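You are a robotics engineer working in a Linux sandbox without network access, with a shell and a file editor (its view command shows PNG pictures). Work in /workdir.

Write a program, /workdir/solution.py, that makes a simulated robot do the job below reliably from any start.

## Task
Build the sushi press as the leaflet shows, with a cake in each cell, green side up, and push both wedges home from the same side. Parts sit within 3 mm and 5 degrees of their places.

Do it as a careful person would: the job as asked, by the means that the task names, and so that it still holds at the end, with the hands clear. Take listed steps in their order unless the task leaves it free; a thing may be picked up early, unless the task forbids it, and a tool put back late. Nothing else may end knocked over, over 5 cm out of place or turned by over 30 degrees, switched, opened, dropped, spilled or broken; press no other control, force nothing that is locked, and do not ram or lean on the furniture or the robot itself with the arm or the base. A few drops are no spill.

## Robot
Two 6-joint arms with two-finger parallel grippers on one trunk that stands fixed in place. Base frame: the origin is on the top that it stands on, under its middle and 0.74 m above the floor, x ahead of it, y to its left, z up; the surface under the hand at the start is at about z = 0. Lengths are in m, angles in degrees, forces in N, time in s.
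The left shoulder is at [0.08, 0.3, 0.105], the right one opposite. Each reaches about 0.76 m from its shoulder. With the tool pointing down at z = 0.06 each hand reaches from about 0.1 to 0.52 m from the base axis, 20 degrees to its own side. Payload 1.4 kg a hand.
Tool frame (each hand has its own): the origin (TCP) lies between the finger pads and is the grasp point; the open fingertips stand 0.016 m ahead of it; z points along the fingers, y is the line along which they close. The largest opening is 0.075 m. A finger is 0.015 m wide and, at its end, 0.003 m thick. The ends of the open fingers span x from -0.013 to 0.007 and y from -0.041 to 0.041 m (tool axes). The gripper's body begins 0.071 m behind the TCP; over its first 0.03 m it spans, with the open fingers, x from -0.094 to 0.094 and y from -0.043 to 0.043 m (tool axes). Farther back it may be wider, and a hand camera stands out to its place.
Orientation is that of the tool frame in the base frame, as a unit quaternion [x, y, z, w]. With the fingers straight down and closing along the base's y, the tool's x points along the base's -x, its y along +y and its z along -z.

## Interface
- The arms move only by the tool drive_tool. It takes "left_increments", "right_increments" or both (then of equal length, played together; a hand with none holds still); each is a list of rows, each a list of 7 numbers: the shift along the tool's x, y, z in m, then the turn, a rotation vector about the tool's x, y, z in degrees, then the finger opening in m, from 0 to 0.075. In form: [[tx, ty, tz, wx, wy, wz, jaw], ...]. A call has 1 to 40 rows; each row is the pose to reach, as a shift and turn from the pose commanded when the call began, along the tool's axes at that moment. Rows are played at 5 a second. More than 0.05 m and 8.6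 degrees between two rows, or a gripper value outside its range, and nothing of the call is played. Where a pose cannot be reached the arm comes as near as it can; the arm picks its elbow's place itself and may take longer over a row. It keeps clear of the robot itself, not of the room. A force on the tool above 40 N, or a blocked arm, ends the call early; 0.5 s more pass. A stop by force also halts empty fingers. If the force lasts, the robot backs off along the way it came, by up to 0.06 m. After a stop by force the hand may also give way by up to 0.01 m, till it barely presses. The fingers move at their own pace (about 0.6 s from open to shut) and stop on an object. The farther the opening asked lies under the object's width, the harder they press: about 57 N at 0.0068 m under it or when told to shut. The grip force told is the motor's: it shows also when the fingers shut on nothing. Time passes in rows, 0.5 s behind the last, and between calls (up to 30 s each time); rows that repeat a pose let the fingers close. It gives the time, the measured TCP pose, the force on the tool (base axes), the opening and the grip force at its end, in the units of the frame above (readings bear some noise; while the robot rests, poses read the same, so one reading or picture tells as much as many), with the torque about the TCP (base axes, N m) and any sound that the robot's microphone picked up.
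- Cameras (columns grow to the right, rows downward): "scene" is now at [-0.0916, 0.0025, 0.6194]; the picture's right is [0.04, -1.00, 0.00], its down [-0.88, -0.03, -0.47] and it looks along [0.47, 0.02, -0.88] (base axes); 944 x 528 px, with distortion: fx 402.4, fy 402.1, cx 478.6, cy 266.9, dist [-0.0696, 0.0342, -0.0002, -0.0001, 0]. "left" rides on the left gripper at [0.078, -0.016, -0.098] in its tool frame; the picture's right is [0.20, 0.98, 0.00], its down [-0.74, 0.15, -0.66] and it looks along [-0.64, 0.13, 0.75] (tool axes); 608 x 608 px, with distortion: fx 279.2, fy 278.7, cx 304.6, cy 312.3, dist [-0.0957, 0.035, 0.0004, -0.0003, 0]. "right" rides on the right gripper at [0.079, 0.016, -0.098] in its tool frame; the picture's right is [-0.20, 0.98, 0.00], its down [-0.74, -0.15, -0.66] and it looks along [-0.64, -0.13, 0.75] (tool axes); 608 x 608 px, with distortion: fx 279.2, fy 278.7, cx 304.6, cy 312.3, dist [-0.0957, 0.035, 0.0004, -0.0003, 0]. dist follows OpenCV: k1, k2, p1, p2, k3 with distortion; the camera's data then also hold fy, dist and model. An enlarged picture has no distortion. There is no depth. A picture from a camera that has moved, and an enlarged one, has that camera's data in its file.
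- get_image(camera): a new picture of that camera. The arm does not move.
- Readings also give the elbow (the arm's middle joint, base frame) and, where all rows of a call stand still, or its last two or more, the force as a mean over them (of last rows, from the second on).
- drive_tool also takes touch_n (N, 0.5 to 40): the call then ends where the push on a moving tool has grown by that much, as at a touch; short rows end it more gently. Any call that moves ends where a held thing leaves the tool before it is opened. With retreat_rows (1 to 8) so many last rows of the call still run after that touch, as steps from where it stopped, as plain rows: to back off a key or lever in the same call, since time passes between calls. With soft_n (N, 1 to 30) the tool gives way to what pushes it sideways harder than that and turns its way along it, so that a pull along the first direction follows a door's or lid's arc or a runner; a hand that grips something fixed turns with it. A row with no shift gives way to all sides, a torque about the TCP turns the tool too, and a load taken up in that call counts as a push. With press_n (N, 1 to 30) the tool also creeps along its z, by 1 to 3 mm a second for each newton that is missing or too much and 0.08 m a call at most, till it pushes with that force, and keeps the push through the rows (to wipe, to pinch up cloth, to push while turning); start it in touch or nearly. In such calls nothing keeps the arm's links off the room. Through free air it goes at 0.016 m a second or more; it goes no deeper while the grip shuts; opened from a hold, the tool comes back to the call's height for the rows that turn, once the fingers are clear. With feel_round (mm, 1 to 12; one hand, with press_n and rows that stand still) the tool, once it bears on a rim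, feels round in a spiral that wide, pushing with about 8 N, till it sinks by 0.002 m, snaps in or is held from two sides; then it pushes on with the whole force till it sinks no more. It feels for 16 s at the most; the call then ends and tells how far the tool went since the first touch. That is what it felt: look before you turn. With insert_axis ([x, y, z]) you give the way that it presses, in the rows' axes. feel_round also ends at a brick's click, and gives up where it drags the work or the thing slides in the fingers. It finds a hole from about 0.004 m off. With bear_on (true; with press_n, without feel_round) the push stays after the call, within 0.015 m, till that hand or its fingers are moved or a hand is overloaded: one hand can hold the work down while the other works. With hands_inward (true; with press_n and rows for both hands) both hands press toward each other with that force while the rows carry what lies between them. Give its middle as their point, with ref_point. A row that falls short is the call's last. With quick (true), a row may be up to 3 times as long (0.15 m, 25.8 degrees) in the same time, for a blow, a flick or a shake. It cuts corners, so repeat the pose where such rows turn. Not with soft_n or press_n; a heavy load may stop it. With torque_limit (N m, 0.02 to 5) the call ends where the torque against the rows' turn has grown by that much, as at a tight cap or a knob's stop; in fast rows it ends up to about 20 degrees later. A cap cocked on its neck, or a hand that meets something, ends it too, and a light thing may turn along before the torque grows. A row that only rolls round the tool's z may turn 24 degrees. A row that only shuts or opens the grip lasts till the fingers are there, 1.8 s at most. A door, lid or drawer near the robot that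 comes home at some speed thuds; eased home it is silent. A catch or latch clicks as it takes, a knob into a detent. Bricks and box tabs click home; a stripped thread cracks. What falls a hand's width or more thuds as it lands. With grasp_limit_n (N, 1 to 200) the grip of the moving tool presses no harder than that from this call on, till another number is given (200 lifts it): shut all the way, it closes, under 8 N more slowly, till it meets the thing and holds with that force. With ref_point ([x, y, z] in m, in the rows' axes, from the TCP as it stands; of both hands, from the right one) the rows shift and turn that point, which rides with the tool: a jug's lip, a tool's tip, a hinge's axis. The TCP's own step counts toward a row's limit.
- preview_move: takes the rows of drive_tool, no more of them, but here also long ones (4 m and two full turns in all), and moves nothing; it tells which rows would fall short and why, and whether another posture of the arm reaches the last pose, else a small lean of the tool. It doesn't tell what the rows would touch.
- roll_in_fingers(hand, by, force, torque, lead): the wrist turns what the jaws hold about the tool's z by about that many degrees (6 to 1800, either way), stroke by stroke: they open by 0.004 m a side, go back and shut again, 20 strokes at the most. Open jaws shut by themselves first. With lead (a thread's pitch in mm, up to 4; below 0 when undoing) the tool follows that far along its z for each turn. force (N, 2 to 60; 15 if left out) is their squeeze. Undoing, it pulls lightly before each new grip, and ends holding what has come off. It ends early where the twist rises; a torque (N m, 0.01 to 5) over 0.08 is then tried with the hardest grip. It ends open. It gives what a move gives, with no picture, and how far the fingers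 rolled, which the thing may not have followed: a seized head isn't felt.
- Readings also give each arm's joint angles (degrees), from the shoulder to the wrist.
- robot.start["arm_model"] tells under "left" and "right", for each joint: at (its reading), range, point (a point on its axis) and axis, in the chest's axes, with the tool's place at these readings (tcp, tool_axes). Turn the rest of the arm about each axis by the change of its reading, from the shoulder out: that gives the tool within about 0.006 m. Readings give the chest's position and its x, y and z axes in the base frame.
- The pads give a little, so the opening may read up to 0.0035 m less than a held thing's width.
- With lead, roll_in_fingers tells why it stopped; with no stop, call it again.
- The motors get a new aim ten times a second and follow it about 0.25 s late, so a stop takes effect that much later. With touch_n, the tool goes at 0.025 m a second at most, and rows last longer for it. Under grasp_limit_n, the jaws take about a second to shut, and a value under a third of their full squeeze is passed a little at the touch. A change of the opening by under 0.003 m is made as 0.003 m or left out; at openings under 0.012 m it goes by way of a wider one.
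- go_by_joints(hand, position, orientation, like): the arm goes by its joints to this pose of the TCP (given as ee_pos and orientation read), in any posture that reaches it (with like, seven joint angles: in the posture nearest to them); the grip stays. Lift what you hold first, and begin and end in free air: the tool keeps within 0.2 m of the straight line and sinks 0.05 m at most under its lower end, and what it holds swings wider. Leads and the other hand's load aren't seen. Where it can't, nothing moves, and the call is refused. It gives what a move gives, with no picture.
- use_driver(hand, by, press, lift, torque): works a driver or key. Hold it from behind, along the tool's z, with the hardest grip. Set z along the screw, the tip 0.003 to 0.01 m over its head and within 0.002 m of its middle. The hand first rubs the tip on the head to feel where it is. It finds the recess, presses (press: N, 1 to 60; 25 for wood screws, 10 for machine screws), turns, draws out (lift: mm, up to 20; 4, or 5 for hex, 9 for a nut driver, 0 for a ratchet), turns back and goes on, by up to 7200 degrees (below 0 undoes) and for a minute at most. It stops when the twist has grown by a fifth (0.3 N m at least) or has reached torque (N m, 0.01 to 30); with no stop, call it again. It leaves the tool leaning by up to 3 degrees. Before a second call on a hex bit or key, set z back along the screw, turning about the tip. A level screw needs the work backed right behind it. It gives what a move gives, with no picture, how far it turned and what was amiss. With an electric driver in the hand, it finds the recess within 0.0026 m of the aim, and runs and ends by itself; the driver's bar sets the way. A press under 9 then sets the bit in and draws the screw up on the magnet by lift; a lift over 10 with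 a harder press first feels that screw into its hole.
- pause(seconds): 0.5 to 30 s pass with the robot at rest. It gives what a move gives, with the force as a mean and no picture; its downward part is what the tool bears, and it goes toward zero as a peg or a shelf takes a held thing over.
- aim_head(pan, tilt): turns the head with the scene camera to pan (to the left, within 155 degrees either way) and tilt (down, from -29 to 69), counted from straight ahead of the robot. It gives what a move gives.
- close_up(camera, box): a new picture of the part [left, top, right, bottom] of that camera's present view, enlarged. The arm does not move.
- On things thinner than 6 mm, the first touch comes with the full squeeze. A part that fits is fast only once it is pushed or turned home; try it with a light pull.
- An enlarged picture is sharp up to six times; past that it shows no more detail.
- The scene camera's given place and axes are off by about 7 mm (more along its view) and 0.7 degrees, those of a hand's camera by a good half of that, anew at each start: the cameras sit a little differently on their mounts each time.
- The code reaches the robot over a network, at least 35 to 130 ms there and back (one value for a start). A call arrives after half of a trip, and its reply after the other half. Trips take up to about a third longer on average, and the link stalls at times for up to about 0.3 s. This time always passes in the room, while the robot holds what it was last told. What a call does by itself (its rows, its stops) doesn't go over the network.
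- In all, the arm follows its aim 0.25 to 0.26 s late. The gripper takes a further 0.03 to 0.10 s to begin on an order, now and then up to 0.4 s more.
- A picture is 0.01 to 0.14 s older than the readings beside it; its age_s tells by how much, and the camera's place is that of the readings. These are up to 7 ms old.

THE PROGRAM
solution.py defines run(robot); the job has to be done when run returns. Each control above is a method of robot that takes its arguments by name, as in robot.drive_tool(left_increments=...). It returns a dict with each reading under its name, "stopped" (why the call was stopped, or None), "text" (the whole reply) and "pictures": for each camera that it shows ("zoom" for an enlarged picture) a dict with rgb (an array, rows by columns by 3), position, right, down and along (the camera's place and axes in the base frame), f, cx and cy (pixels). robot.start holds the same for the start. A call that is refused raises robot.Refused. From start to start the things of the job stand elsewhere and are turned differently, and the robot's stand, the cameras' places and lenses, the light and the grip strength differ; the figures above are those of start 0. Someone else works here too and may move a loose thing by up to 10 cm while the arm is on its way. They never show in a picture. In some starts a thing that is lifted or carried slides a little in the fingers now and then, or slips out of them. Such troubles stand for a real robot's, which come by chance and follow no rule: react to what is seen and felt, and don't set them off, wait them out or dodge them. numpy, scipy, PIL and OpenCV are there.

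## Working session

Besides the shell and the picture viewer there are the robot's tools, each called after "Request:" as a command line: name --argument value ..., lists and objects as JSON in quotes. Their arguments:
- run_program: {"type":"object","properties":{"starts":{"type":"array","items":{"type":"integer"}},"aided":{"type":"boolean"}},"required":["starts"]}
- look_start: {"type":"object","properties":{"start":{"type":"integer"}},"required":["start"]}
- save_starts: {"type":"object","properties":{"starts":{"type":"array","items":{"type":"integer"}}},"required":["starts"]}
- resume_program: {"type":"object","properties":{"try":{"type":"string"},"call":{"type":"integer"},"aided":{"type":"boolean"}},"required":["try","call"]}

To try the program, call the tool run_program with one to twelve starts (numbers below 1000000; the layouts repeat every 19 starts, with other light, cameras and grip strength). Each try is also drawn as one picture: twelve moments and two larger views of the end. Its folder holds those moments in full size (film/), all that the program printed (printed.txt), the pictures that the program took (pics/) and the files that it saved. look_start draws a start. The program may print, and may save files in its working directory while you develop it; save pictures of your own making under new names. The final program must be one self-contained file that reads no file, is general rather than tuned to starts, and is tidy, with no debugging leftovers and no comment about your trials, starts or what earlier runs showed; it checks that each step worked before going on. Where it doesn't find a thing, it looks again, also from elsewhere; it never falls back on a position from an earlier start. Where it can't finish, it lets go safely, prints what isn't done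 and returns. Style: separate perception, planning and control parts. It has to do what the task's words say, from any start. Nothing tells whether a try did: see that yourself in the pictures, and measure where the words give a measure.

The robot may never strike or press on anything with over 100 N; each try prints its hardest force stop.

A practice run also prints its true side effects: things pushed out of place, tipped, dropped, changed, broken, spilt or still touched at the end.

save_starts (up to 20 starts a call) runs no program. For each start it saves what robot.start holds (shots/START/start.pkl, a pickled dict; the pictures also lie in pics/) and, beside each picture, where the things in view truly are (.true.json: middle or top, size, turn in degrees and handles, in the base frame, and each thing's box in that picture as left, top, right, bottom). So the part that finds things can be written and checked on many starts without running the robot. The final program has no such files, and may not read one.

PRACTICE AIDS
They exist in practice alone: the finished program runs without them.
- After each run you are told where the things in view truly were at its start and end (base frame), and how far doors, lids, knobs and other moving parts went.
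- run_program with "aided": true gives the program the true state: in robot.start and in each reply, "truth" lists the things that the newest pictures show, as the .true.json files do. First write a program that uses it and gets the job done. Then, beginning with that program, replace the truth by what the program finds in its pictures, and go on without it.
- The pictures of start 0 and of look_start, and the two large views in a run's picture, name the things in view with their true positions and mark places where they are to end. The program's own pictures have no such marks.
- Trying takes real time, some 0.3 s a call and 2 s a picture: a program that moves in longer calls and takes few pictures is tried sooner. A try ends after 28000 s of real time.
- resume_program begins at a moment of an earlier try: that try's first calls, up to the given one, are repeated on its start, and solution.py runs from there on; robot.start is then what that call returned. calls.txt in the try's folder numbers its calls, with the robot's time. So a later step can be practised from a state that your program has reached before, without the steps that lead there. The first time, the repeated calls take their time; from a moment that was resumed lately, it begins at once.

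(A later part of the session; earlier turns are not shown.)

```bash
cd /workdir && wc -l src/*.py && cat src/10_geometry.py src/20_solids.py
```

```text
## Control facts (run 009): stiffness ~2.3 N/mm; settle +-0.5 mm; touch_n=4 stops at contact; rows relative to *reading* (stateless). Park q=(+-115,5,5,75,0,0), head (-3,58) sees nearly all.
   90 src/10_geometry.py
  128 src/20_solids.py
   43 src/22_robot_shapes.py
   97 src/24_shapes.py
  355 src/30_vision.py
  177 src/32_search.py
  126 src/40_kinematics.py
  183 src/50_space.py
 1199 total
import math
import time

import cv2
import numpy as np
from scipy import ndimage
from scipy.spatial import ConvexHull
from scipy.spatial.transform import Rotation

# ======================================================================================
# Geometry
# ======================================================================================
MM = 0.001
DEG = math.pi / 180
X, Y, Z = np.eye(3)


def unit(v):
    v = np.asarray(v, float)
    return v / max(np.linalg.norm(v), 1e-12)


def rotation(vector):
    return cv2.Rodrigues(np.asarray(vector, float))[0]


def rotation_vector(matrix):
    return Rotation.from_matrix(matrix).as_rotvec()


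def pose(position=(0, 0, 0), turn=None):
    T = np.eye(4)
    T[:3, 3] = position
    if turn is not None:
        T[:3, :3] = turn
    return T


def shift(x=0.0, y=0.0, z=0.0):
    return pose((x, y, z))


def turn(axis, angle):
    return pose(turn=rotation(np.asarray(axis, float) * angle))


def inverse(T):
    return pose(-T[:3, :3].T @ T[:3, 3], T[:3, :3].T)


def apply(T, points):
    return np.asarray(points) @ T[:3, :3].T + T[:3, 3]


def from_twist(v):
    return pose(v[:3], rotation(v[3:]))


def to_twist(T):
    return np.r_[T[:3, 3], rotation_vector(T[:3, :3])]


def distance(A, B):
    """Shift (m) and turn (rad) between two poses."""
    cosine = (np.trace(A[:3, :3].T @ B[:3, :3]) - 1) / 2
    return float(np.linalg.norm(A[:3, 3] - B[:3, 3])), math.acos(min(1.0, max(-1.0, cosine)))


def blend(A, B, share):
    spin = rotation_vector(A[:3, :3].T @ B[:3, :3])
    return pose(A[:3, 3] + share * (B[:3, 3] - A[:3, 3]), A[:3, :3] @ rotation(share * spin))


def line(A, B, step, angle_step):
    """Poses along the straight way from A (left out) to B."""
    length, angle = distance(A, B)
    count = max(1, math.ceil(length / step - 1e-6), math.ceil(angle / angle_step - 1e-6))
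    return [blend(A, B, (i + 1) / count) for i in range(count)]


def moved(T, offset):
    return pose(T[:3, 3] + offset, T[:3, :3])


def frame(position, z, y):
    """The pose whose z axis is given and whose y axis is as near as it can be to the given one."""
    z = unit(z)
    x = unit(np.cross(y, z))
    return pose(position, np.column_stack([x, np.cross(z, x), z]))


# ======================================================================================
# Perception: shapes made of convex solids
# ======================================================================================
OTHER, PALE, ORANGE, DARK, BOARD, GREEN, RICE, TABLE = range(8)


class Solid:
    """A convex piece of one material, given by its corners in mm."""

    def __init__(self, corners, material=OTHER):
        corners = np.asarray(corners, float) * MM
        hull = ConvexHull(corners)
        self.corners, self.material, self.facets = corners[hull.vertices], material, corners[hull.simplices]
        self.facet_normals = hull.equations[:, :3]
        first = np.unique(np.round(hull.equations, 5) + 0.0, axis=0, return_index=True)[1]
        self.planes = hull.equations[first]

    def edges(self):
        on_face = np.abs(self.corners @ self.planes[:, :3].T + self.planes[:, 3]) < 1e-6
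        shared = on_face.astype(int) @ on_face.T.astype(int)
        return [(self.corners[i], self.corners[j]) for i, j in zip(*np.nonzero(np.triu(shared, 1) >= 2))]


def block(xs, ys, zs, material=OTHER):
    return Solid([(x, y, z) for x in xs for y in ys for z in zs], material)


def loft(layers, material=OTHER):
    """The hull of rectangles (xs, ys, z)."""
    return Solid([(x, y, z) for xs, ys, z in layers for x in xs for y in ys], material)


def prism(outline, ys, material=OTHER):
    """An outline in x and z, drawn out along y."""
    return Solid([(x, y, z) for x, z in outline for y in ys], material)


def both(half, middle=0.0):
    return middle - half, middle + half


class Shape:
    """A union of solids. Given a spacing, it gets points along its true edges and over its faces."""

    def __init__(self, solids, spacing=None):
        self.solids = solids
        most = max(len(s.planes) for s in solids)
        self.planes = np.array([np.vstack([s.planes] + [s.planes[:1]] * (most - len(s.planes))) for s in solids])
        self.materials = np.array([s.material for s in solids])
        self.corners = np.vstack([s.corners for s in solids])
        self.low, self.high = self.corners.min(0), self.corners.max(0)
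        self.centre, self.radius = (self.low + self.high) / 2, np.linalg.norm(self.high - self.low) / 2
        if spacing:
            self._find_edges(spacing)
            self._find_faces()

    def material_at(self, points):
        inside = ((points @ self.planes[..., :3].reshape(-1, 3).T).reshape(len(points), *self.planes.shape[:2])
                  + self.planes[..., 3]).max(2) < 0
        return np.where(inside.any(1), self.materials[inside.argmax(1)], -1)

    def _find_edges(self, spacing):
        """Keeps the solids' edges that are creases or borders between materials in the union."""
        angles = (np.arange(48) + 0.5) * 2 * math.pi / 48
        found, taken = [], set()
        for a, b in (edge for solid in self.solids for edge in solid.edges()):
            length = np.linalg.norm(b - a)
            count, tangent = round(length / spacing - 0.2), (b - a) / length
            if count < 1:
                continue
            u = unit(np.cross(tangent, Z if abs(tangent[2]) < 0.9 else X))
            ring = np.outer(np.cos(angles), u) + np.outer(np.sin(angles), np.cross(tangent, u))
            points = a + np.outer((np.arange(count) + 0.5) / count, b - a)
            around = self.material_at((points[:, None] + 0.15 * MM * ring).reshape(-1, 3)).reshape(count, -1)
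            for point, material in zip(points, around):
                full = material >= 0
                starts, ends = np.nonzero(full & ~np.roll(full, 1))[0], np.nonzero(full & ~np.roll(full, -1))[0]
                key = tuple(np.round(point / (0.5 * spacing))) + tuple(np.round(np.abs(tangent), 1)) + (full.sum(),)
                if len(starts) != 1 or key in taken:
                    continue
                i, j = starts[0], ends[0]
                if full.sum() != 24 or material[i] != material[j]:
                    taken.add(key)
                    found.append((point, tangent, (unit(ring[i] + ring[i - 1]), unit(ring[j] + ring[(j + 1) % 48])),
                                  (-np.cross(tangent, ring[i]), np.cross(tangent, ring[j])),
                                  (material[i], material[j])))
        self.points, self.tangents, self.flanks, self.normals, self.flank_materials = map(np.array, zip(*found))
        self.blunt = (self.normals[:, 0] * self.normals[:, 1]).sum(1) > math.cos(55 * DEG)
        self.blunt &= self.flank_materials[:, 0] == self.flank_materials[:, 1]
        self.convex = (self.normals[:, 0] * self.flanks[:, 1]).sum(1) < -0.1

    def _find_faces(self, count=400):
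        """Scatters points evenly over the outside of the union."""
        rng = np.random.default_rng(0)
        facets = np.concatenate([s.facets for s in self.solids])
        normals = np.concatenate([s.facet_normals for s in self.solids])
        areas = np.linalg.norm(np.cross(facets[:, 1] - facets[:, 0], facets[:, 2] - facets[:, 0]), axis=1)
        which = rng.choice(len(facets), count, p=areas / areas.sum())
        points = np.einsum('nk,nki->ni', rng.dirichlet(np.ones(3), count), facets[which])
        outside = self.material_at(points + 0.3 * MM * normals[which]) < 0
        self.face_points, self.face_normals = points[outside], normals[which][outside]
        self.face_materials = self.material_at(self.face_points - 0.1 * MM * self.face_normals).clip(0)

    def entry(self, T, eye, points, grow=0.0):
        """Where the rays from the eye enter the shape at pose T, in shares of the way to the points; and which solid."""
        back = inverse(T)
        origin, rays = apply(back, eye), (points - eye) @ T[:3, :3]
        share, which = np.full(len(points), np.inf), np.zeros(len(points), int)
        to_centre = self.centre - origin
        along = rays @ to_centre / np.linalg.norm(rays, axis=1)
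        near = np.nonzero(to_centre @ to_centre - along ** 2 < (self.radius + 2 * abs(grow)) ** 2)[0]
        if len(near):
            gap = (grow - self.planes[..., :3] @ origin - self.planes[..., 3]).T.astype(np.float32)
            normals = self.planes[..., :3].transpose(1, 0, 2).astype(np.float32)
            rays = rays[near].astype(np.float32).T
            enter = np.zeros((len(self.solids), len(near)), np.float32)
            leave = np.full_like(enter, np.inf)
            for normal, height in zip(normals, gap):
                rate = normal @ rays
                rate[np.abs(rate) < 1e-12] = 1e-12
                t = height[:, None] / rate
                np.maximum(enter, t, out=enter, where=rate < 0)
                np.minimum(leave, t, out=leave, where=rate > 0)
            enter[enter >= leave] = np.inf
            share[near], which[near] = enter.min(0), enter.argmin(0)
        return share, which
```

```bash
cd /workdir && cat src/22_robot_shapes.py src/24_shapes.py
```

```text
# ======================================================================================
# Perception: the robot's own shape (mm, in the frames of its links)
# ======================================================================================
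def skin(solids, spacing):
    """Points over the surface of solids."""
    points = []
    for solid in solids:
        for a, b, c in solid.facets:
            n = math.ceil(max(np.linalg.norm(e) for e in (b - a, c - b, a - c)) / spacing * 1.5)
            i, j = np.triu_indices(n + 1)
            points.append(a + np.outer(i / n, b - a) + np.outer((j - i) / n, c - a))
    points = np.vstack(points)
    first = np.unique(np.round(points / spacing), axis=0, return_index=True)[1]
    return np.vstack([points[first]] + [solid.corners for solid in solids])


def finger_solids(sign):
    """A finger whose pad lies in the plane y = 0."""
    layers = [((-4, 7), 3, 16), ((-18, 7), 7, 0), ((-39, 7), 14, -20), ((-60, 7), 21, -35),
              ((-97, 7), 28, -49), ((-97, 7), 28, -70)]
    layers = [(xs, (0, sign * thickness), z) for xs, thickness, z in layers]
    return [loft(layers[:3]), loft(layers[2:4]), loft(layers[3:])]


def round_rod(radius, centre, zs):
    return Solid([(centre[0] + radius * math.cos(a), centre[1] + radius * math.sin(a), z)
                  for a in (np.arange(8) + 0.5) * math.pi / 4 for z in zs])


FINGERS = {sign: Shape(finger_solids(sign)) for sign in (1, -1)}
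PALM = Shape([block((-97, 7), both(46), (-87, -62)), block((-100, -70), both(16), (-110, -87)),
              round_rod(31, (-44, 0), (-190, -87)), block((-15, 85), both(20), (-130, -113))])
CAMERA_BODY = Shape([block(both(22), both(22), (-28, -1))])
LINKS = {0: Shape([round_rod(42, (0, 0), (-105, -45)), block((-35, 55), both(42), (-45, 35))]),
         1: Shape([block(both(33), both(36), (30, 70)), block(both(27), both(28), (70, 190)),
                   block(both(36), both(42), (190, 302))]),
         2: Shape([block((-40, 75), both(48), (-40, 95)), block((70, 285), both(38), (25, 95))]),
         3: Shape([block((-35, 110), both(36), (-35, 100))])}
ROBOT_STAND = Shape([round_rod(56, (0, 0), (0, 60)), loft([(both(35), both(35), 60), ((-140, 10), both(60), 700)])]
                    + [block((22, 98), both(102, y), (0, 7)) for y in (300, -300)])


# ======================================================================================
# Perception: the shapes of the parts (mm; x along, y across, z up from the middle of the underside)
# ======================================================================================
SLAB_TOP, FLOOR_TOP, POST_X, POST_HALF, MORTISE = 20, 26, 122, (10, 8), (105, 122.3)
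GROOVE_Y, END_WALL_X, DIVIDER_X, CELL_PITCH = 33, 86, 28, 56


def base_solids():
    (wide, deep), (low, high) = POST_HALF, MORTISE
    solids = [block(both(140), both(58), (0, SLAB_TOP), ORANGE),
              loft([(both(103.5), both(27.5), SLAB_TOP), (both(103.5), both(27.5), FLOOR_TOP - 1.5),
                    (both(103.5), both(26), FLOOR_TOP)], PALE)]
    for s in (-1, 1):
        x = s * POST_X
        solids += [block(both(103.5), (s * 38.5, s * 52), (SLAB_TOP, FLOOR_TOP), ORANGE),
                   block((s * 103.5, s * 110), both(52), (SLAB_TOP, FLOOR_TOP), ORANGE),
                   block(both(wide, x), both(deep), (SLAB_TOP, low), PALE),
                   block((x - wide, x - 4.7), both(deep), (low, high), PALE),
                   block((x + 4.7, x + wide), both(deep), (low, high), PALE),
                   loft([(both(wide, x), both(deep), high), (both(wide, x), both(deep), 133.2),
                         (both(7.7, x), both(4.5), 140)], PALE)]
    return solids


def wall_solids(length, thickness, height, notches, upward):
    """A wall with notches (place, width) that have chamfered mouths, in its upper or its lower edge."""
    def level(h):
        return h if upward else height - h
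    root, end, ys = height - 19.4, length / 2, both(thickness / 2)
    solids = [block(both(end), ys, (level(0), level(root)), PALE)]
    xs = [-end] + [x for place, width in notches for x in both(width / 2, place)] + [end]
    for a, b in zip(xs[::2], xs[1::2]):
        outline = [(a, root), (b, root), (a, height - 3), (b, height - 3),
                   (a + 1.5 * (a > -end), height), (b - 1.5 * (b < end), height)]
        solids.append(prism([(x, level(h)) for x, h in outline], ys, PALE))
    return solids


def lid_solids():
    feet = [loft([(both(22.9, x), both(25.7), 0), (both(24.4, x), both(27.2), 3), (both(24.4, x), both(27.2), 16)], PALE)
            for x in (-CELL_PITCH, 0, CELL_PITCH)]
    return feet + [block(both(81), both(14.8), (16, 26), PALE), block(both(60), both(7.9), (26, 38), PALE)]


def bar_solids():
    solids = [block(both(POST_X - 11), both(15), (0, 14), ORANGE)]
    for s in (-1, 1):
        solids.append(block((s * (POST_X + 11), s * 141), both(15), (0, 14), ORANGE))
        solids += [block(both(11, s * POST_X), (t * 9, t * 15), (0, 14), ORANGE) for t in (-1, 1)]
    return solids


def wedge_solids():
    sections = ((-8.4, 4, 13.6), (26, 4, 10.1), (30, 2.6, 8.3))
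    return [block(both(6.9), (-30, -8.4), (0, 19.9), DARK),
            Solid([(s * half, y, z) for y, half, top in sections for s in (-1, 1) for z in (0, top)], DARK)]


def cake_solids():
    section = ((4.5, 21.5), (4.5, 27.2), (1.8, 29.8))
    stalks = [prism([(x + s * half, z) for half, z in section for s in (-1, 1)], both(24.5), GREEN) for x in range(-18, 19, 9)]
    return [block(both(22.5), both(25), (0, 21.5), RICE)] + stalks


CROSS_NOTCHES = [(-GROOVE_Y, 11.2), (GROOVE_Y, 11.2)]
LONG_NOTCHES = [(-END_WALL_X, 11.2), (-DIVIDER_X, 7.2), (DIVIDER_X, 7.2), (END_WALL_X, 11.2)]
BOARD_TOP = 8
SHAPES = {'base': Shape(base_solids(), 2.5 * MM),
          'long wall': Shape(wall_solids(206, 10, 44, LONG_NOTCHES, True), 2 * MM),
          'end wall': Shape(wall_solids(100, 10, 38, CROSS_NOTCHES, False), 2 * MM),
          'divider': Shape(wall_solids(100, 6, 38, CROSS_NOTCHES, False), 2 * MM),
          'cake': Shape(cake_solids(), 2 * MM),
          'lid': Shape(lid_solids(), 2 * MM),
          'bar': Shape(bar_solids(), 2 * MM),
          'wedge': Shape(wedge_solids(), 1 * MM),
          'mould board': Shape([block(both(130), both(130), (0, BOARD_TOP), BOARD)], 5 * MM),
          'cake board': Shape([block(both(130), both(150), (0, BOARD_TOP), BOARD)], 5 * MM),
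          'leaflet': Shape([prism([(0, 0), (3, 0), (135, 265), (138, 265)], both(210))], 6 * MM)}
LEAFLET_STAND = Shape([prism([(-6, 0), (129, 270), (200, 270), (200, 0)], both(216))])

# The ways in which each kind of thing can lie, the usual one first.
WALL_RESTS = [np.eye(4), turn(X, 90 * DEG), turn(Y, 90 * DEG), turn(X, math.pi)]
RESTS = {'long wall': WALL_RESTS, 'end wall': WALL_RESTS, 'divider': WALL_RESTS, 'cake': WALL_RESTS,
         'lid': [np.eye(4), turn(X, 90 * DEG), turn(X, 131 * DEG), turn(X, math.pi)],
         'bar': [np.eye(4), turn(X, 90 * DEG)],
         'wedge': [np.eye(4), turn(Y, 90 * DEG), turn(Y, -90 * DEG), turn(Y, math.pi), turn(X, 90 * DEG)]}
COUNTS = {'base': 1, 'mould board': 1, 'cake board': 1, 'long wall': 2, 'lid': 1, 'bar': 1, 'cake': 3,
          'end wall': 2, 'divider': 2, 'wedge': 2}


def lying(kind, rest, spot=(0, 0, 0), yaw=0.0):
    """The pose of a thing that lies that way with its middle over the spot."""
    shape = SHAPES[kind]
    middle = apply(rest, shape.centre)
    return pose(spot) @ turn(Z, yaw) @ shift(-middle[0], -middle[1], -apply(rest, shape.corners)[:, 2].min()) @ rest
```

```bash
cd /workdir && cat src/30_vision.py
```

```text
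# ======================================================================================
# Perception: pictures, and fitting shapes to their edges
# ======================================================================================
class Node:
    """Something whose pose is estimated: a camera, or a body with a shape."""

    def __init__(self, T, shape=None):
        self.T, self.shape = T, shape


def told_pose(picture):
    u, _, vt = np.linalg.svd(np.column_stack([picture['right'], picture['down'], picture['along']]))
    return pose(picture['position'], u @ vt)


# Colour of each material against the table's: mean, deviation and correlations of log(R/G), log(G/B) and log(G).
COLOURS = {PALE: ((0.16, 0.30, 0.05), (0.027, 0.038, 0.27), (0.84, -0.65, -0.49)),
           ORANGE: ((0.40, 0.44, -0.53), (0.05, 0.08, 0.27), (0.87, -0.22, -0.2)),
           DARK: ((0.29, 0.22, -0.9), (0.062, 0.087, 0.33), (0.91, -0.61, -0.63)),
           BOARD: ((0.18, 0.14, -0.61), (0.028, 0.039, 0.24), (0.82, -0.53, -0.53)),
           GREEN: ((0.0, 0.49, 0.02), (0.046, 0.1, 0.18), (-0.23, -0.29, -0.37)),
           RICE: ((0.045, 0.067, -0.1), (0.037, 0.051, 0.3), (0.91, -0.65, -0.71)),
           TABLE: ((0.0, 0.0, -0.05), (0.018, 0.02, 0.17), (0.67, -0.45, -0.4))}
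MISTAKEN_FOR = {OTHER: dict.fromkeys(range(8), 1.0), PALE: {RICE: 0.3}, ORANGE: {DARK: 0.7, BOARD: 0.4},
                DARK: {ORANGE: 0.6, BOARD: 0.6, OTHER: 0.4}, BOARD: {DARK: 0.6, RICE: 0.4}, GREEN: {PALE: 0.4},
                RICE: {TABLE: 0.9, OTHER: 0.5}, TABLE: {RICE: 0.9}}
LIKENESS = np.array([[1.0 if a == b else MISTAKEN_FOR[a].get(b, 0.0) for b in range(8)] for a in range(8)], np.float32)


def material_chances(rgb, white):
    """For each pixel, the chance of each material."""
    logs = np.log((rgb + 4) / (white + 4)).astype(np.float32)
    features = logs @ np.array([[1, 0, 0], [-1, 1, 1], [0, -1, 0]], np.float32)
    density = np.full(rgb.shape[:2] + (8,), 2.0, np.float32)
    for material, (mean, deviation, (a, b, c)) in COLOURS.items():
        covariance = np.outer(deviation, deviation) * [[1, a, b], [a, 1, c], [b, c, 1]] + np.diag([0.01, 0.01, 0.1]) ** 2
        root = np.linalg.inv(np.linalg.cholesky(covariance))
        squares = (((features - np.float32(mean)) @ root.T.astype(np.float32)) ** 2).sum(-1)
        density[..., material] = np.linalg.det(root) * (1 + squares / 4) ** -3.5
    return density / density.sum(-1, keepdims=True)


class View:
    """An enlarged picture, the camera node that took it, and the parts of the robot that hid things in it."""

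    def __init__(self, picture, camera, screens=(), slack=1.5 * MM):
        self.camera, self.screens, self.slack = camera, list(screens), slack
        self.focal = np.full(2, float(picture['f']))
        self.middle = np.array([picture['cx'], picture['cy']], float) - 0.5
        self.rgb = np.ascontiguousarray(picture['rgb'][..., :3])
        self.size = np.array(self.rgb.shape[1::-1])
        self.smooth = cv2.GaussianBlur(self.rgb.astype(np.float32), (0, 0), 0.7)
        self.coarse = cv2.GaussianBlur(self.smooth, (0, 0), 0.8)[::2, ::2]
        self.chances = self.likeness = None

    def table_colour(self):
        """The colour of the table: the least warm of the larger areas in front of the robot. None if too little shows."""
        rows, columns = np.indices(self.coarse.shape[:2])
        spots = self.on_level(2 * np.stack([columns, rows], -1), 0.0)
        near = (np.abs(spots[..., 0] - 0.27) < 0.2) & (np.abs(spots[..., 1]) < 0.4) & ~self.covered([], 10 * MM)
        colours = self.coarse[near & (self.coarse[..., 1] > 50)]
        if len(colours) < 2000:
            return None
        warmth = np.log(colours[:, 0] / np.maximum(colours[:, 2], 1))
        return np.median(colours[warmth < np.percentile(warmth, 10) + 0.12], axis=0)

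    def classify(self, white):
        self.chances = material_chances(self.coarse, white)
        self.likeness = self.chances @ LIKENESS.T

    def look_up(self, layers, pixels, which):
        columns = np.clip((pixels[..., 0] * 0.5 + 0.5).astype(int), 0, layers.shape[1] - 1)
        rows = np.clip((pixels[..., 1] * 0.5 + 0.5).astype(int), 0, layers.shape[0] - 1)
        return layers[rows, columns, which]

    def covered(self, bodies, margin):
        """The coarse pixels that the robot or these bodies cover."""
        mask, back = np.zeros(self.coarse.shape[:2], np.uint8), inverse(self.camera.T)
        for node, grow in [(b, margin) for b in bodies] + [(s, margin + self.slack) for s in self.screens]:
            for solid in node.shape.solids:
                local = apply(back @ node.T, solid.corners)
                if local[:, 2].max() > 0.02:
                    local[:, 2] = np.maximum(local[:, 2], 0.02)
                    outline = cv2.convexHull(np.clip(self.pixels(local) / 2, -2e4, 2e4).round().astype(np.int32))
                    cv2.fillConvexPoly(mask, outline, 1)
                    cv2.polylines(mask, [outline], True, 1, int(np.clip(grow * self.focal[0] / local[:, 2].mean(), 1, 100)))
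        return mask > 0

    def pixels(self, local):
        return local[..., :2] / np.maximum(local[..., 2:], 1e-3) * self.focal + self.middle

    def project(self, points):
        return self.pixels(apply(inverse(self.camera.T), points))

    def inside(self, pixels, border=3):
        return ((pixels > border) & (pixels < self.size - 1 - border)).all(-1)

    def rays(self, pixels):
        flat = (np.asarray(pixels, float) - self.middle) / self.focal
        return np.concatenate([flat, np.ones_like(flat[..., :1])], -1) @ self.camera.T[:3, :3].T

    def on_level(self, pixels, height):
        rays, eye = self.rays(pixels), self.camera.T[:3, 3]
        return eye + rays * ((height - eye[2]) / np.minimum(rays[..., 2:], -1e-3))

    def unhidden(self, points, bodies):
        eye = self.camera.T[:3, 3]
        seen = np.ones(len(points), bool)
        for node, grow in [(b, -0.1 * MM) for b in bodies] + [(s, self.slack) for s in self.screens]:
            left = np.nonzero(seen)[0]
            seen[left] = node.shape.entry(node.T, eye, points[left], grow)[0] > 1
        return seen

    def materials_toward(self, points, bodies):
        """The material of the first body that each ray through the points meets."""
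        nearest, materials = np.full(len(points), np.inf), np.full(len(points), TABLE)
        for body in bodies:
            share, which = body.shape.entry(body.T, self.camera.T[:3, 3], points)
            materials = np.where(share < nearest, body.shape.materials[which], materials)
            nearest = np.minimum(share, nearest)
        return materials


def sample(image, pixels):
    grid = pixels.reshape(len(pixels), -1, 2).astype(np.float32)
    values = cv2.remap(image, grid, None, cv2.INTER_LINEAR, borderMode=cv2.BORDER_REPLICATE)
    return values.reshape(*pixels.shape[:-1], *image.shape[2:])


def skew(points):
    x, y, z = np.moveaxis(points, -1, 0)
    o = np.zeros_like(x)
    return np.stack([np.stack([o, -z, y], -1), np.stack([z, o, -x], -1), np.stack([-y, x, o], -1)], -2)


class Trace:
    """The visible edge points of one body in one view, and the picture's edges near them."""

    def __init__(self, view, body, bodies, most=700):
        self.view, self.body = view, body
        shape, T = body.shape, inverse(view.camera.T) @ body.T
        local = apply(T, shape.points)
        rays = local / np.linalg.norm(local, axis=1, keepdims=True)
        facing = -np.einsum('nki,ni->nk', shape.normals @ T[:3, :3].T, rays)
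        end_on = np.abs(((shape.tangents @ T[:3, :3].T) * rays).sum(1)) > 0.97
        shown = (facing.max(1) > 0) & ~end_on & ~(shape.blunt & (facing.min(1) > 0))
        keep = np.nonzero((local[:, 2] > 0.02) & view.inside(view.pixels(local)) & shown)[0]
        keep = keep[::max(1, len(keep) // (2 * most))]
        keep = keep[view.unhidden(apply(body.T, shape.points[keep]), bodies)]
        self.index = keep[::max(1, round(len(keep) / most))]
        self.points, self.facing = shape.points[self.index], facing[self.index]
        if len(self.index):
            self._expect(bodies)

    def _frame(self):
        """Each point's pixel, the edge's direction there and its pixels to the mm."""
        view, T = self.view, inverse(self.view.camera.T) @ self.body.T
        origin = view.pixels(apply(T, self.points))
        along = view.pixels(apply(T, self.points + MM * self.body.shape.tangents[self.index])) - origin
        scale = np.linalg.norm(along, axis=1, keepdims=True)
        return origin, along / scale, scale

    def _expect(self, bodies):
        """What should show on the inner and on the outer side of each point."""
        view, shape, rows = self.view, self.body.shape, np.arange(len(self.index))
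        origin, along, _ = self._frame()
        front, across = self.facing.argmax(1), along[:, ::-1] * (1, -1)
        inward = view.project(apply(self.body.T, self.points + MM * shape.flanks[self.index, front])) - origin
        self.inward = np.sign((inward * across).sum(1))
        self.inner = shape.flank_materials[self.index][rows, front]
        beside = view.camera.T[:3, 3] + view.rays(origin - 3 * self.inward[:, None] * across)
        self.alike = view.materials_toward(beside, bodies) == self.inner

    def _colour_weights(self, grid):
        """How well the colours on both sides of each place across the edge suit it."""
        step, material = 3 * self.inward[:, None, None] * self.across[:, None], self.inner[:, None]
        inner = self.view.look_up(self.view.likeness, grid + step, material)
        outer = np.where(self.alike[:, None], self.view.look_up(self.view.likeness, grid - step, material),
                         1 - 0.85 * self.view.look_up(self.view.chances, grid - step, material))
        return 0.15 + 0.85 * inner * outer

    def measure(self, reach):
        """Looks across each edge point, that many pixels both ways."""
        view = self.view
        self.origin, along, scale = self._frame()
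        self.across = along[:, ::-1] * (1, -1)
        steps = np.arange(-reach - 2, reach + 3)
        grid = self.origin[:, None] + steps[:, None] * self.across[:, None]
        aside = (np.clip(0.8 * scale, 1.0, 3.0) * along)[:, None]
        rows = [sample(view.smooth, grid + k * aside) for k in (-1, 0, 1)]
        profile = sum(rows) / 3
        slope = np.linalg.norm(profile[:, 2:] - profile[:, :-2], axis=2) / 2
        drift = np.linalg.norm(rows[2] - rows[0], axis=2)[:, 1:-1] / (2 * np.linalg.norm(aside, axis=2))
        contrast = np.maximum(slope - drift, 0) / (profile[:, 1:-1].mean(2) + 40)
        before, here, after = slope[:, :-2], slope[:, 1:-1], slope[:, 2:]
        strength = np.where((here >= before) & (here > after), contrast[:, 1:-1], 0)
        self.strength = strength ** 2 / (strength ** 2 + 0.025 ** 2) * self._colour_weights(grid[:, 2:-2])
        self.offsets = steps[2:-2] + np.clip((after - before) / np.maximum(2 * (2 * here - before - after), 1e-6), -0.5, 0.5)
        best = np.argsort(-self.strength, axis=1)[:, :6]
        self.peak_strength = np.take_along_axis(self.strength, best, 1)
        self.peak_offsets = np.take_along_axis(self.offsets, best, 1)

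    def linearise(self):
        """How far each point has moved across its edge, and how that changes with the body's and the camera's pose."""
        view = self.view
        T = inverse(view.camera.T) @ self.body.T
        local = apply(T, self.points)
        gone = ((view.pixels(local) - self.origin) * self.across).sum(1)
        g = self.across * view.focal / local[:, 2:]
        g = np.c_[g, -(g * local[:, :2]).sum(1) / local[:, 2]]
        h = g @ T[:3, :3]
        return gone, np.c_[h, np.cross(self.points, h)], -np.c_[g, np.cross(local, g)]

    def pull(self, gone, width):
        """The offset to the likely edge of each point, and how far it is to be trusted."""
        gaps = self.peak_offsets - gone[:, None]
        weights = self.peak_strength * np.exp(-0.5 * (gaps / width) ** 2)
        total = weights.sum(1)
        return (weights * gaps).sum(1) / np.maximum(total, 1e-9), total / (total + 0.15), weights.max(1)


def spread(shifts, turns, about=None):
    """The covariance of a pose from deviations (mm, degrees) along and round the axes of a frame given in its own."""
    C = np.diag(np.r_[np.broadcast_to(shifts, 3) * MM, np.broadcast_to(turns, 3) * DEG] ** 2)
    return C if about is None else adjoint(about) @ C @ adjoint(about).T


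def adjoint(T):
    A = np.kron(np.eye(2), T[:3, :3])
    A[:3, 3:] = skew(T[:3, 3]) @ T[:3, :3]
    return A


class Prior:
    """What is known of a node's pose beforehand: in the world, or in the frame of an anchor node."""

    def __init__(self, node, covariance, anchor=None):
        self.node, self.anchor, self.covariance = node, anchor, covariance
        self.mean = node.T.copy() if anchor is None else inverse(anchor.T) @ node.T
        self.weight = np.linalg.inv(covariance)

    def error(self):
        return to_twist(inverse(self.mean if self.anchor is None else self.anchor.T @ self.mean) @ self.node.T)

    def cost(self):
        return float(self.error() @ self.weight @ self.error())


def noise(trace):
    """The deviation of one edge point in pixels, widened because neighbours err alike."""
    depth = np.linalg.norm(trace.view.camera.T[:3, 3] - trace.body.T[:3, 3])
    return 1.5 + 0.5 * MM * trace.view.focal[0] / max(depth, 0.1)


def adjust(traces, priors, widths):
    """Moves the nodes that have a prior till the edges fit; gives each node's covariance."""
    nodes = list(dict.fromkeys(p.node for p in priors))
    slot = {node: slice(6 * i, 6 * i + 6) for i, node in enumerate(nodes)}
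    for width in widths:
        A, b = np.zeros((6 * len(nodes),) * 2), np.zeros(6 * len(nodes))
        for trace in traces:
            gone, by_body, by_camera = trace.linearise()
            gap, trust, _ = trace.pull(gone, width)
            J = np.zeros((len(gap), len(b)))
            for node, part in ((trace.body, by_body), (trace.view.camera, by_camera)):
                if node in slot:
                    J[:, slot[node]] = part
            weighted = J.T * trust / (noise(trace) ** 2 + width ** 2)
            A += weighted @ J
            b += weighted @ gap
        for prior in priors:
            J = np.zeros((6, len(b)))
            J[:, slot[prior.node]] = np.eye(6)
            if prior.anchor in slot:
                J[:, slot[prior.anchor]] = -adjoint(inverse(prior.mean))
            A += J.T @ prior.weight @ J
            b -= J.T @ prior.weight @ prior.error()
        step = np.linalg.solve(A, b)
        for node in nodes:
            node.T = node.T @ from_twist(step[slot[node]])
    C = np.linalg.inv(A)
    return {node: C[slot[node], slot[node]] for node in nodes}


def trace_all(pairs, bodies, reach, most=700):
    traces = [t for t in (Trace(view, body, bodies, most) for view, body in pairs) if len(t.index) >= 6]
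    for trace in traces:
        trace.measure(reach)
    return traces


def agreement(traces, width=1.2):
    """The share of the edge points that lie on an edge of the picture, and their number."""
    hits = [trace.pull(trace.linearise()[0], width)[2] for trace in traces]
    return (float(np.concatenate(hits).mean()), sum(map(len, hits))) if hits else (0.0, 0)


def refine(pairs, bodies, priors, reach=6):
    """Fits from a good start. Pairs are (view, body); bodies are all that may hide others."""
    traces = trace_all(pairs, bodies, reach)
    covariances = adjust(traces, priors, [reach / 2, reach / 3, 1.5, 1.5, 1.2, 1.2, 1.0, 1.0])
    return traces, covariances


def proposals(pairs, bodies, prior, count, carried=()):
    """The likeliest distinct poses of one node within its prior. Carried nodes move along with it."""
    node, root = prior.node, np.linalg.cholesky(prior.covariance)
    traces = [t for t in (Trace(view, body, bodies, 250) for view, body in pairs if body not in carried) if len(t.index) >= 6]
    if not traces:
        return [node.T]
    slopes = []
    for trace in traces:
        trace.measure(1)
        slopes.append(trace.linearise()[1 if trace.body is node else 2] @ root)
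    J = np.vstack(slopes)
    reach = int(np.clip(2.8 * np.percentile(np.linalg.norm(J, axis=1), 80), 6, 90))
    for trace in traces:
        trace.measure(reach)
    strength = np.vstack([t.strength for t in traces])
    padded, rows = np.pad(strength, ((0, 0), (1, 1))), np.arange(len(J))
    rng = np.random.default_rng(0)
    draws = rng.normal(size=(2500, 6)) * rng.uniform(0.3, 1.4, (2500, 1))
    width = max(reach / 12, 1.5)
    while True:
        field = ndimage.grey_dilation(padded, structure=-0.35 * (np.arange(-int(2 * width), int(2 * width) + 1)[None] / width) ** 2)
        field = np.maximum(field, 0).astype(np.float32)
        columns = np.clip(np.rint(draws @ J.T).astype(int) + reach + 1, 0, 2 * reach + 2)
        score = field[rows, columns].mean(1) - 0.003 * (draws ** 2).sum(1)
        kept = []
        for i in np.argsort(-score)[:400]:
            if all(np.abs(J[::7] @ (draws[i] - k)).mean() > max(0.6 * width, 1.5) for k in kept):
                kept.append(draws[i])
            if len(kept) == 16:
                break
        if width <= 1.5:
            return [node.T @ from_twist(root @ k) for k in kept[:count]]
        jitter = np.linalg.cholesky(np.linalg.inv(J.T @ J / len(J) / (0.5 * width) ** 2 + 6 * np.eye(6)))
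        draws = np.repeat(kept, 80, 0)
        draws += rng.normal(size=draws.shape) @ jitter.T * rng.uniform(0, 1.3, (len(draws), 1))
        width = max(width / 1.7, 1.5)


def locate(pairs, bodies, prior, count=3):
    """Finds one node within its prior; gives the agreement, the number of edge points and the covariance."""
    node, results = prior.node, []
    for T in proposals(pairs, bodies, prior, count):
        node.T = T
        refine(pairs, bodies, [prior], 7)
        traces, covariances = refine(pairs, bodies, [prior], 4)
        share, number = agreement(traces)
        results.append((share - 0.002 * prior.cost(), share, number, covariances[node], node.T))
    _, share, number, covariance, node.T = max(results, key=lambda r: r[0])
    return share, number, covariance
```

```bash
cd /workdir && cat src/32_search.py
```

```text
# ======================================================================================
# Perception: searching pictures for things
# ======================================================================================
MAIN_MATERIAL = {'base': PALE, 'mould board': BOARD, 'cake board': BOARD, 'cake': GREEN, 'bar': ORANGE, 'wedge': DARK}
SEARCH_ROUNDS = (('base',), ('mould board', 'cake board'), ('long wall', 'lid', 'bar', 'cake'),
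                 ('end wall', 'divider'), ('wedge',))
BOARDS = SEARCH_ROUNDS[1]


class Body(Node):
    """A thing on the table."""

    def __init__(self, kind, T):
        super().__init__(T, SHAPES[kind])
        self.kind, self.covariance, self.quality = kind, spread(3, 2), 0.0

    def middle(self):
        return apply(self.T, self.shape.centre)

    def corners(self):
        return apply(self.T, self.shape.corners)

    def level_spread(self, shifts, turns):
        """A covariance with deviations along and round the world's axes, at the thing's middle."""
        return spread(shifts, turns, inverse(self.T) @ pose(self.middle()))


class Ground:
    """The height of what is known to stand on the table."""

    def __init__(self, bodies):
        self.bodies = list(bodies)

    def height(self, spots):
        spots = np.c_[np.asarray(spots)[:, :2], np.zeros(len(spots))]
        eye, heights = np.r_[spots[:, :2].mean(0), 100.0], np.zeros(len(spots))
        for body in self.bodies:
            heights = np.maximum(heights, eye[2] * (1 - body.shape.entry(body.T, eye, spots)[0]))
        return heights

    def resting_prior(self, body, slack, twist):
        """Keeps a body flat on what is under it, unless that is uneven. Slack (mm) and twist (degrees) are level play."""
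        corners, middle = body.corners(), body.middle()
        feet = corners[corners[:, 2] < corners[:, 2].min() + 3 * MM]
        heights = self.height(np.vstack([middle, feet + 0.08 * (middle - feet)]))
        if np.ptp(heights) < 2 * MM:
            body.T = moved(body.T, (heights[0] - corners[:, 2].min()) * Z)
            lean = 4 if body.kind == 'wedge' else 1
            return Prior(body, body.level_spread((slack, slack, 1.2), (lean, lean, twist)))
        lean = min(8.0, 0.3 / body.shape.radius)
        return Prior(body, body.level_spread((slack + 1, slack + 1, 4), (lean, lean, twist)))


class Evidence:
    """How each pixel of a view speaks for or against a material; what is explained already says nothing."""

    def __init__(self, view, known):
        self.view = view
        self.free = ~view.covered([b for b in known if b.kind not in BOARDS], 2 * MM)
        self.free[[0, -1]], self.free[:, [0, -1]] = False, False
        self.within = np.where(self.free[..., None], (view.chances + view.likeness) / 2 - 0.5, 0)
        self.beside = np.where(self.free[..., None], 0.5 - view.chances, 0)

    def score(self, shape, turns, spots, margin):
        """For poses given as rotations and positions: how well the colours fit inside the outline and just beyond it."""
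        view, camera = self.view, self.view.camera.T
        turns = (camera[:3, :3].T @ turns).astype(np.float32)
        spots = apply(inverse(camera), spots).astype(np.float32)
        eyes = -(spots[:, None] @ turns)[:, 0]

        def facing(points, normals):
            return eyes @ np.float32(normals.T) - np.float32((points * normals).sum(1))

        def mean(layers, points, materials, weights):
            local = spots[:, None] + np.float32(points) @ np.swapaxes(turns, -1, -2)
            return (view.look_up(layers, view.pixels(local), materials) * weights).sum(1) / (weights.sum(1) + 1e-9)
        points, normals = shape.face_points[:110], shape.face_normals[:110]
        inside = mean(self.within, points, shape.face_materials[:110], np.maximum(facing(points, normals), 0))
        rim = np.nonzero(shape.convex)[0]
        rim = rim[::max(1, len(rim) // 130)]
        points, normals = shape.points[rim], shape.normals[rim]
        outline = facing(points, normals[:, 0]) * facing(points, normals[:, 1]) < 0
        outward = normals.sum(1) / np.linalg.norm(normals.sum(1), axis=1, keepdims=True)
        return inside + mean(self.beside, points + margin * outward, shape.flank_materials[rim, 0], outline)

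    def seeds(self, kind, height, ground, zone, spacing):
        """Spots of the zone where a thing's middle, at that height, would show near pixels of its colour."""
        view = self.view
        grid = np.stack(np.meshgrid(*[np.arange(low, high, spacing) for low, high in zone], [0.0]), -1).reshape(-1, 3)
        grid = grid[view.inside(view.project(grid + height * Z), -60)]
        if not len(grid):
            return grid
        grid[:, 2] = ground.height(grid)
        coloured = (view.chances[..., MAIN_MATERIAL.get(kind, PALE)] > 0.5) & self.free
        coloured = cv2.morphologyEx(coloured.astype(np.uint8), cv2.MORPH_OPEN, np.ones((2, 2), np.uint8))
        away = cv2.distanceTransform(1 - coloured, cv2.DIST_L2, 3)[..., None] * 2
        pixels, depth = view.project(grid + height * Z), np.linalg.norm(grid - view.camera.T[:3, 3], axis=1)
        reach = {'base': 12, 'cake': 14, 'mould board': 30, 'cake board': 30}.get(kind, 4) * MM
        return grid[view.inside(pixels) & (view.look_up(away, pixels, 0) * depth / view.focal[0] < reach)]

    def sightings(self, kind, ground, zone, most):
        """The poses that the colours suggest, each with its score."""
        shape, rng, found = SHAPES[kind], np.random.default_rng(0), []
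        spacing = 12 * MM if kind in BOARDS else 8 * MM if kind == 'base' else 4.5 * MM
        margin, step = 0.6 * spacing, min(15 * DEG, 1.8 * spacing / shape.radius)
        for number, rest in enumerate(RESTS.get(kind, [np.eye(4)])):
            T = lying(kind, rest)
            coloured = apply(T, shape.face_points[shape.face_materials == MAIN_MATERIAL.get(kind, PALE)])
            seeds = self.seeds(kind, np.median(coloured[:, 2]), ground, zone, spacing)
            if not len(seeds):
                continue
            yaws = np.arange(0, math.pi if kind != 'wedge' and abs(rest[2, 2]) > 0.9 else 2 * math.pi, step)
            scores = np.array([self.score(shape, P[:3, :3], seeds + P[:3, 3], margin)
                               for P in (turn(Z, yaw) @ T for yaw in yaws)])
            for _ in range(most):
                i, j = np.unravel_index(scores.argmax(), scores.shape)
                if scores[i, j] < 0.2:
                    break
                spot, yaw = seeds[j], yaws[i]
                for width in (0.6, 0.25):
                    spots = spot + rng.normal(size=(120, 3)) * width * spacing * np.array([1, 1, 0])
                    angles = yaw + rng.normal(size=120) * width * step
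                    spins = Rotation.from_rotvec(np.outer(angles, Z)).as_matrix()
                    tried = self.score(shape, spins @ T[:3, :3], spots + spins @ T[:3, 3], 0.7 * margin)
                    spot, yaw = spots[tried.argmax()], angles[tried.argmax()]
                found.append((float(tried.max()) - 0.03 * (number > 0), kind, number, lying(kind, rest, spot, yaw)))
                alike = np.abs(np.angle(np.exp(2j * math.pi * (yaws - yaws[i]) / (yaws[-1] + step)))) < 50 * DEG
                scores[np.ix_(alike, np.linalg.norm(seeds - seeds[j], axis=1) < 0.45 * shape.radius)] = -1
        return found


def overlap(a, b):
    """Whether two bodies claim the same space."""
    def inside(one, other):
        points = apply(inverse(other.T) @ one.T, one.shape.face_points)
        return ((points > other.shape.low - 2 * MM) & (points < other.shape.high + 2 * MM)).all(1).mean()
    return max(inside(a, b), inside(b, a)) > 0.25


def search(wanted, views, known, zone, least=0.5):
    """Looks for things, given as {kind: how many}, that the known bodies don't explain. Gives the new bodies."""
    ground, sightings = Ground(b for b in known if b.kind != 'leaflet'), []
    for view in views:
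        evidence = Evidence(view, known)
        for kind, count in wanted.items():
            sightings += evidence.sightings(kind, ground, zone, count + 2)
    tried, fitted, found = [], [], []
    sightings.sort(key=lambda s: -s[0])
    for score, kind, rest, T in sightings:
        body = Body(kind, T)
        rivals = [(s, other) for s, other in tried if overlap(body, other)]
        twin = any(other.kind == kind and np.less(distance(T, other.T @ flip), (10 * MM, 20 * DEG)).all()
                   for _, other in rivals for flip in symmetries(kind))
        enough = sum(b.kind == kind and b.quality > least + 0.12 for b in best_of(fitted, wanted)) == wanted[kind]
        if twin or score < 0.3 or len(rivals) >= 5 or (rivals and score < rivals[0][0] - 0.2) or (enough and not rivals):
            continue
        tried.append((score, Body(kind, T)))
        prior = ground.resting_prior(body, 2 + 0.02 * body.shape.radius / MM, min(6.0, 0.25 / body.shape.radius))
        share, number, body.covariance = locate([(view, body) for view in views], known + [body], prior, 2)
        body.quality = (0.75 * share + 0.25 * score) * number / (number + 8)
        if body.quality > least:
            fitted.append(body)
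    return best_of(fitted, wanted)


def best_of(bodies, wanted):
    chosen = []
    for body in sorted(bodies, key=lambda b: -b.quality):
        if sum(b.kind == body.kind for b in chosen) < wanted[body.kind] and not any(overlap(body, b) for b in chosen):
            chosen.append(body)
    return chosen


def symmetries(kind):
    return [np.eye(4)] if kind == 'wedge' else [np.eye(4), turn(Z, math.pi)]
```

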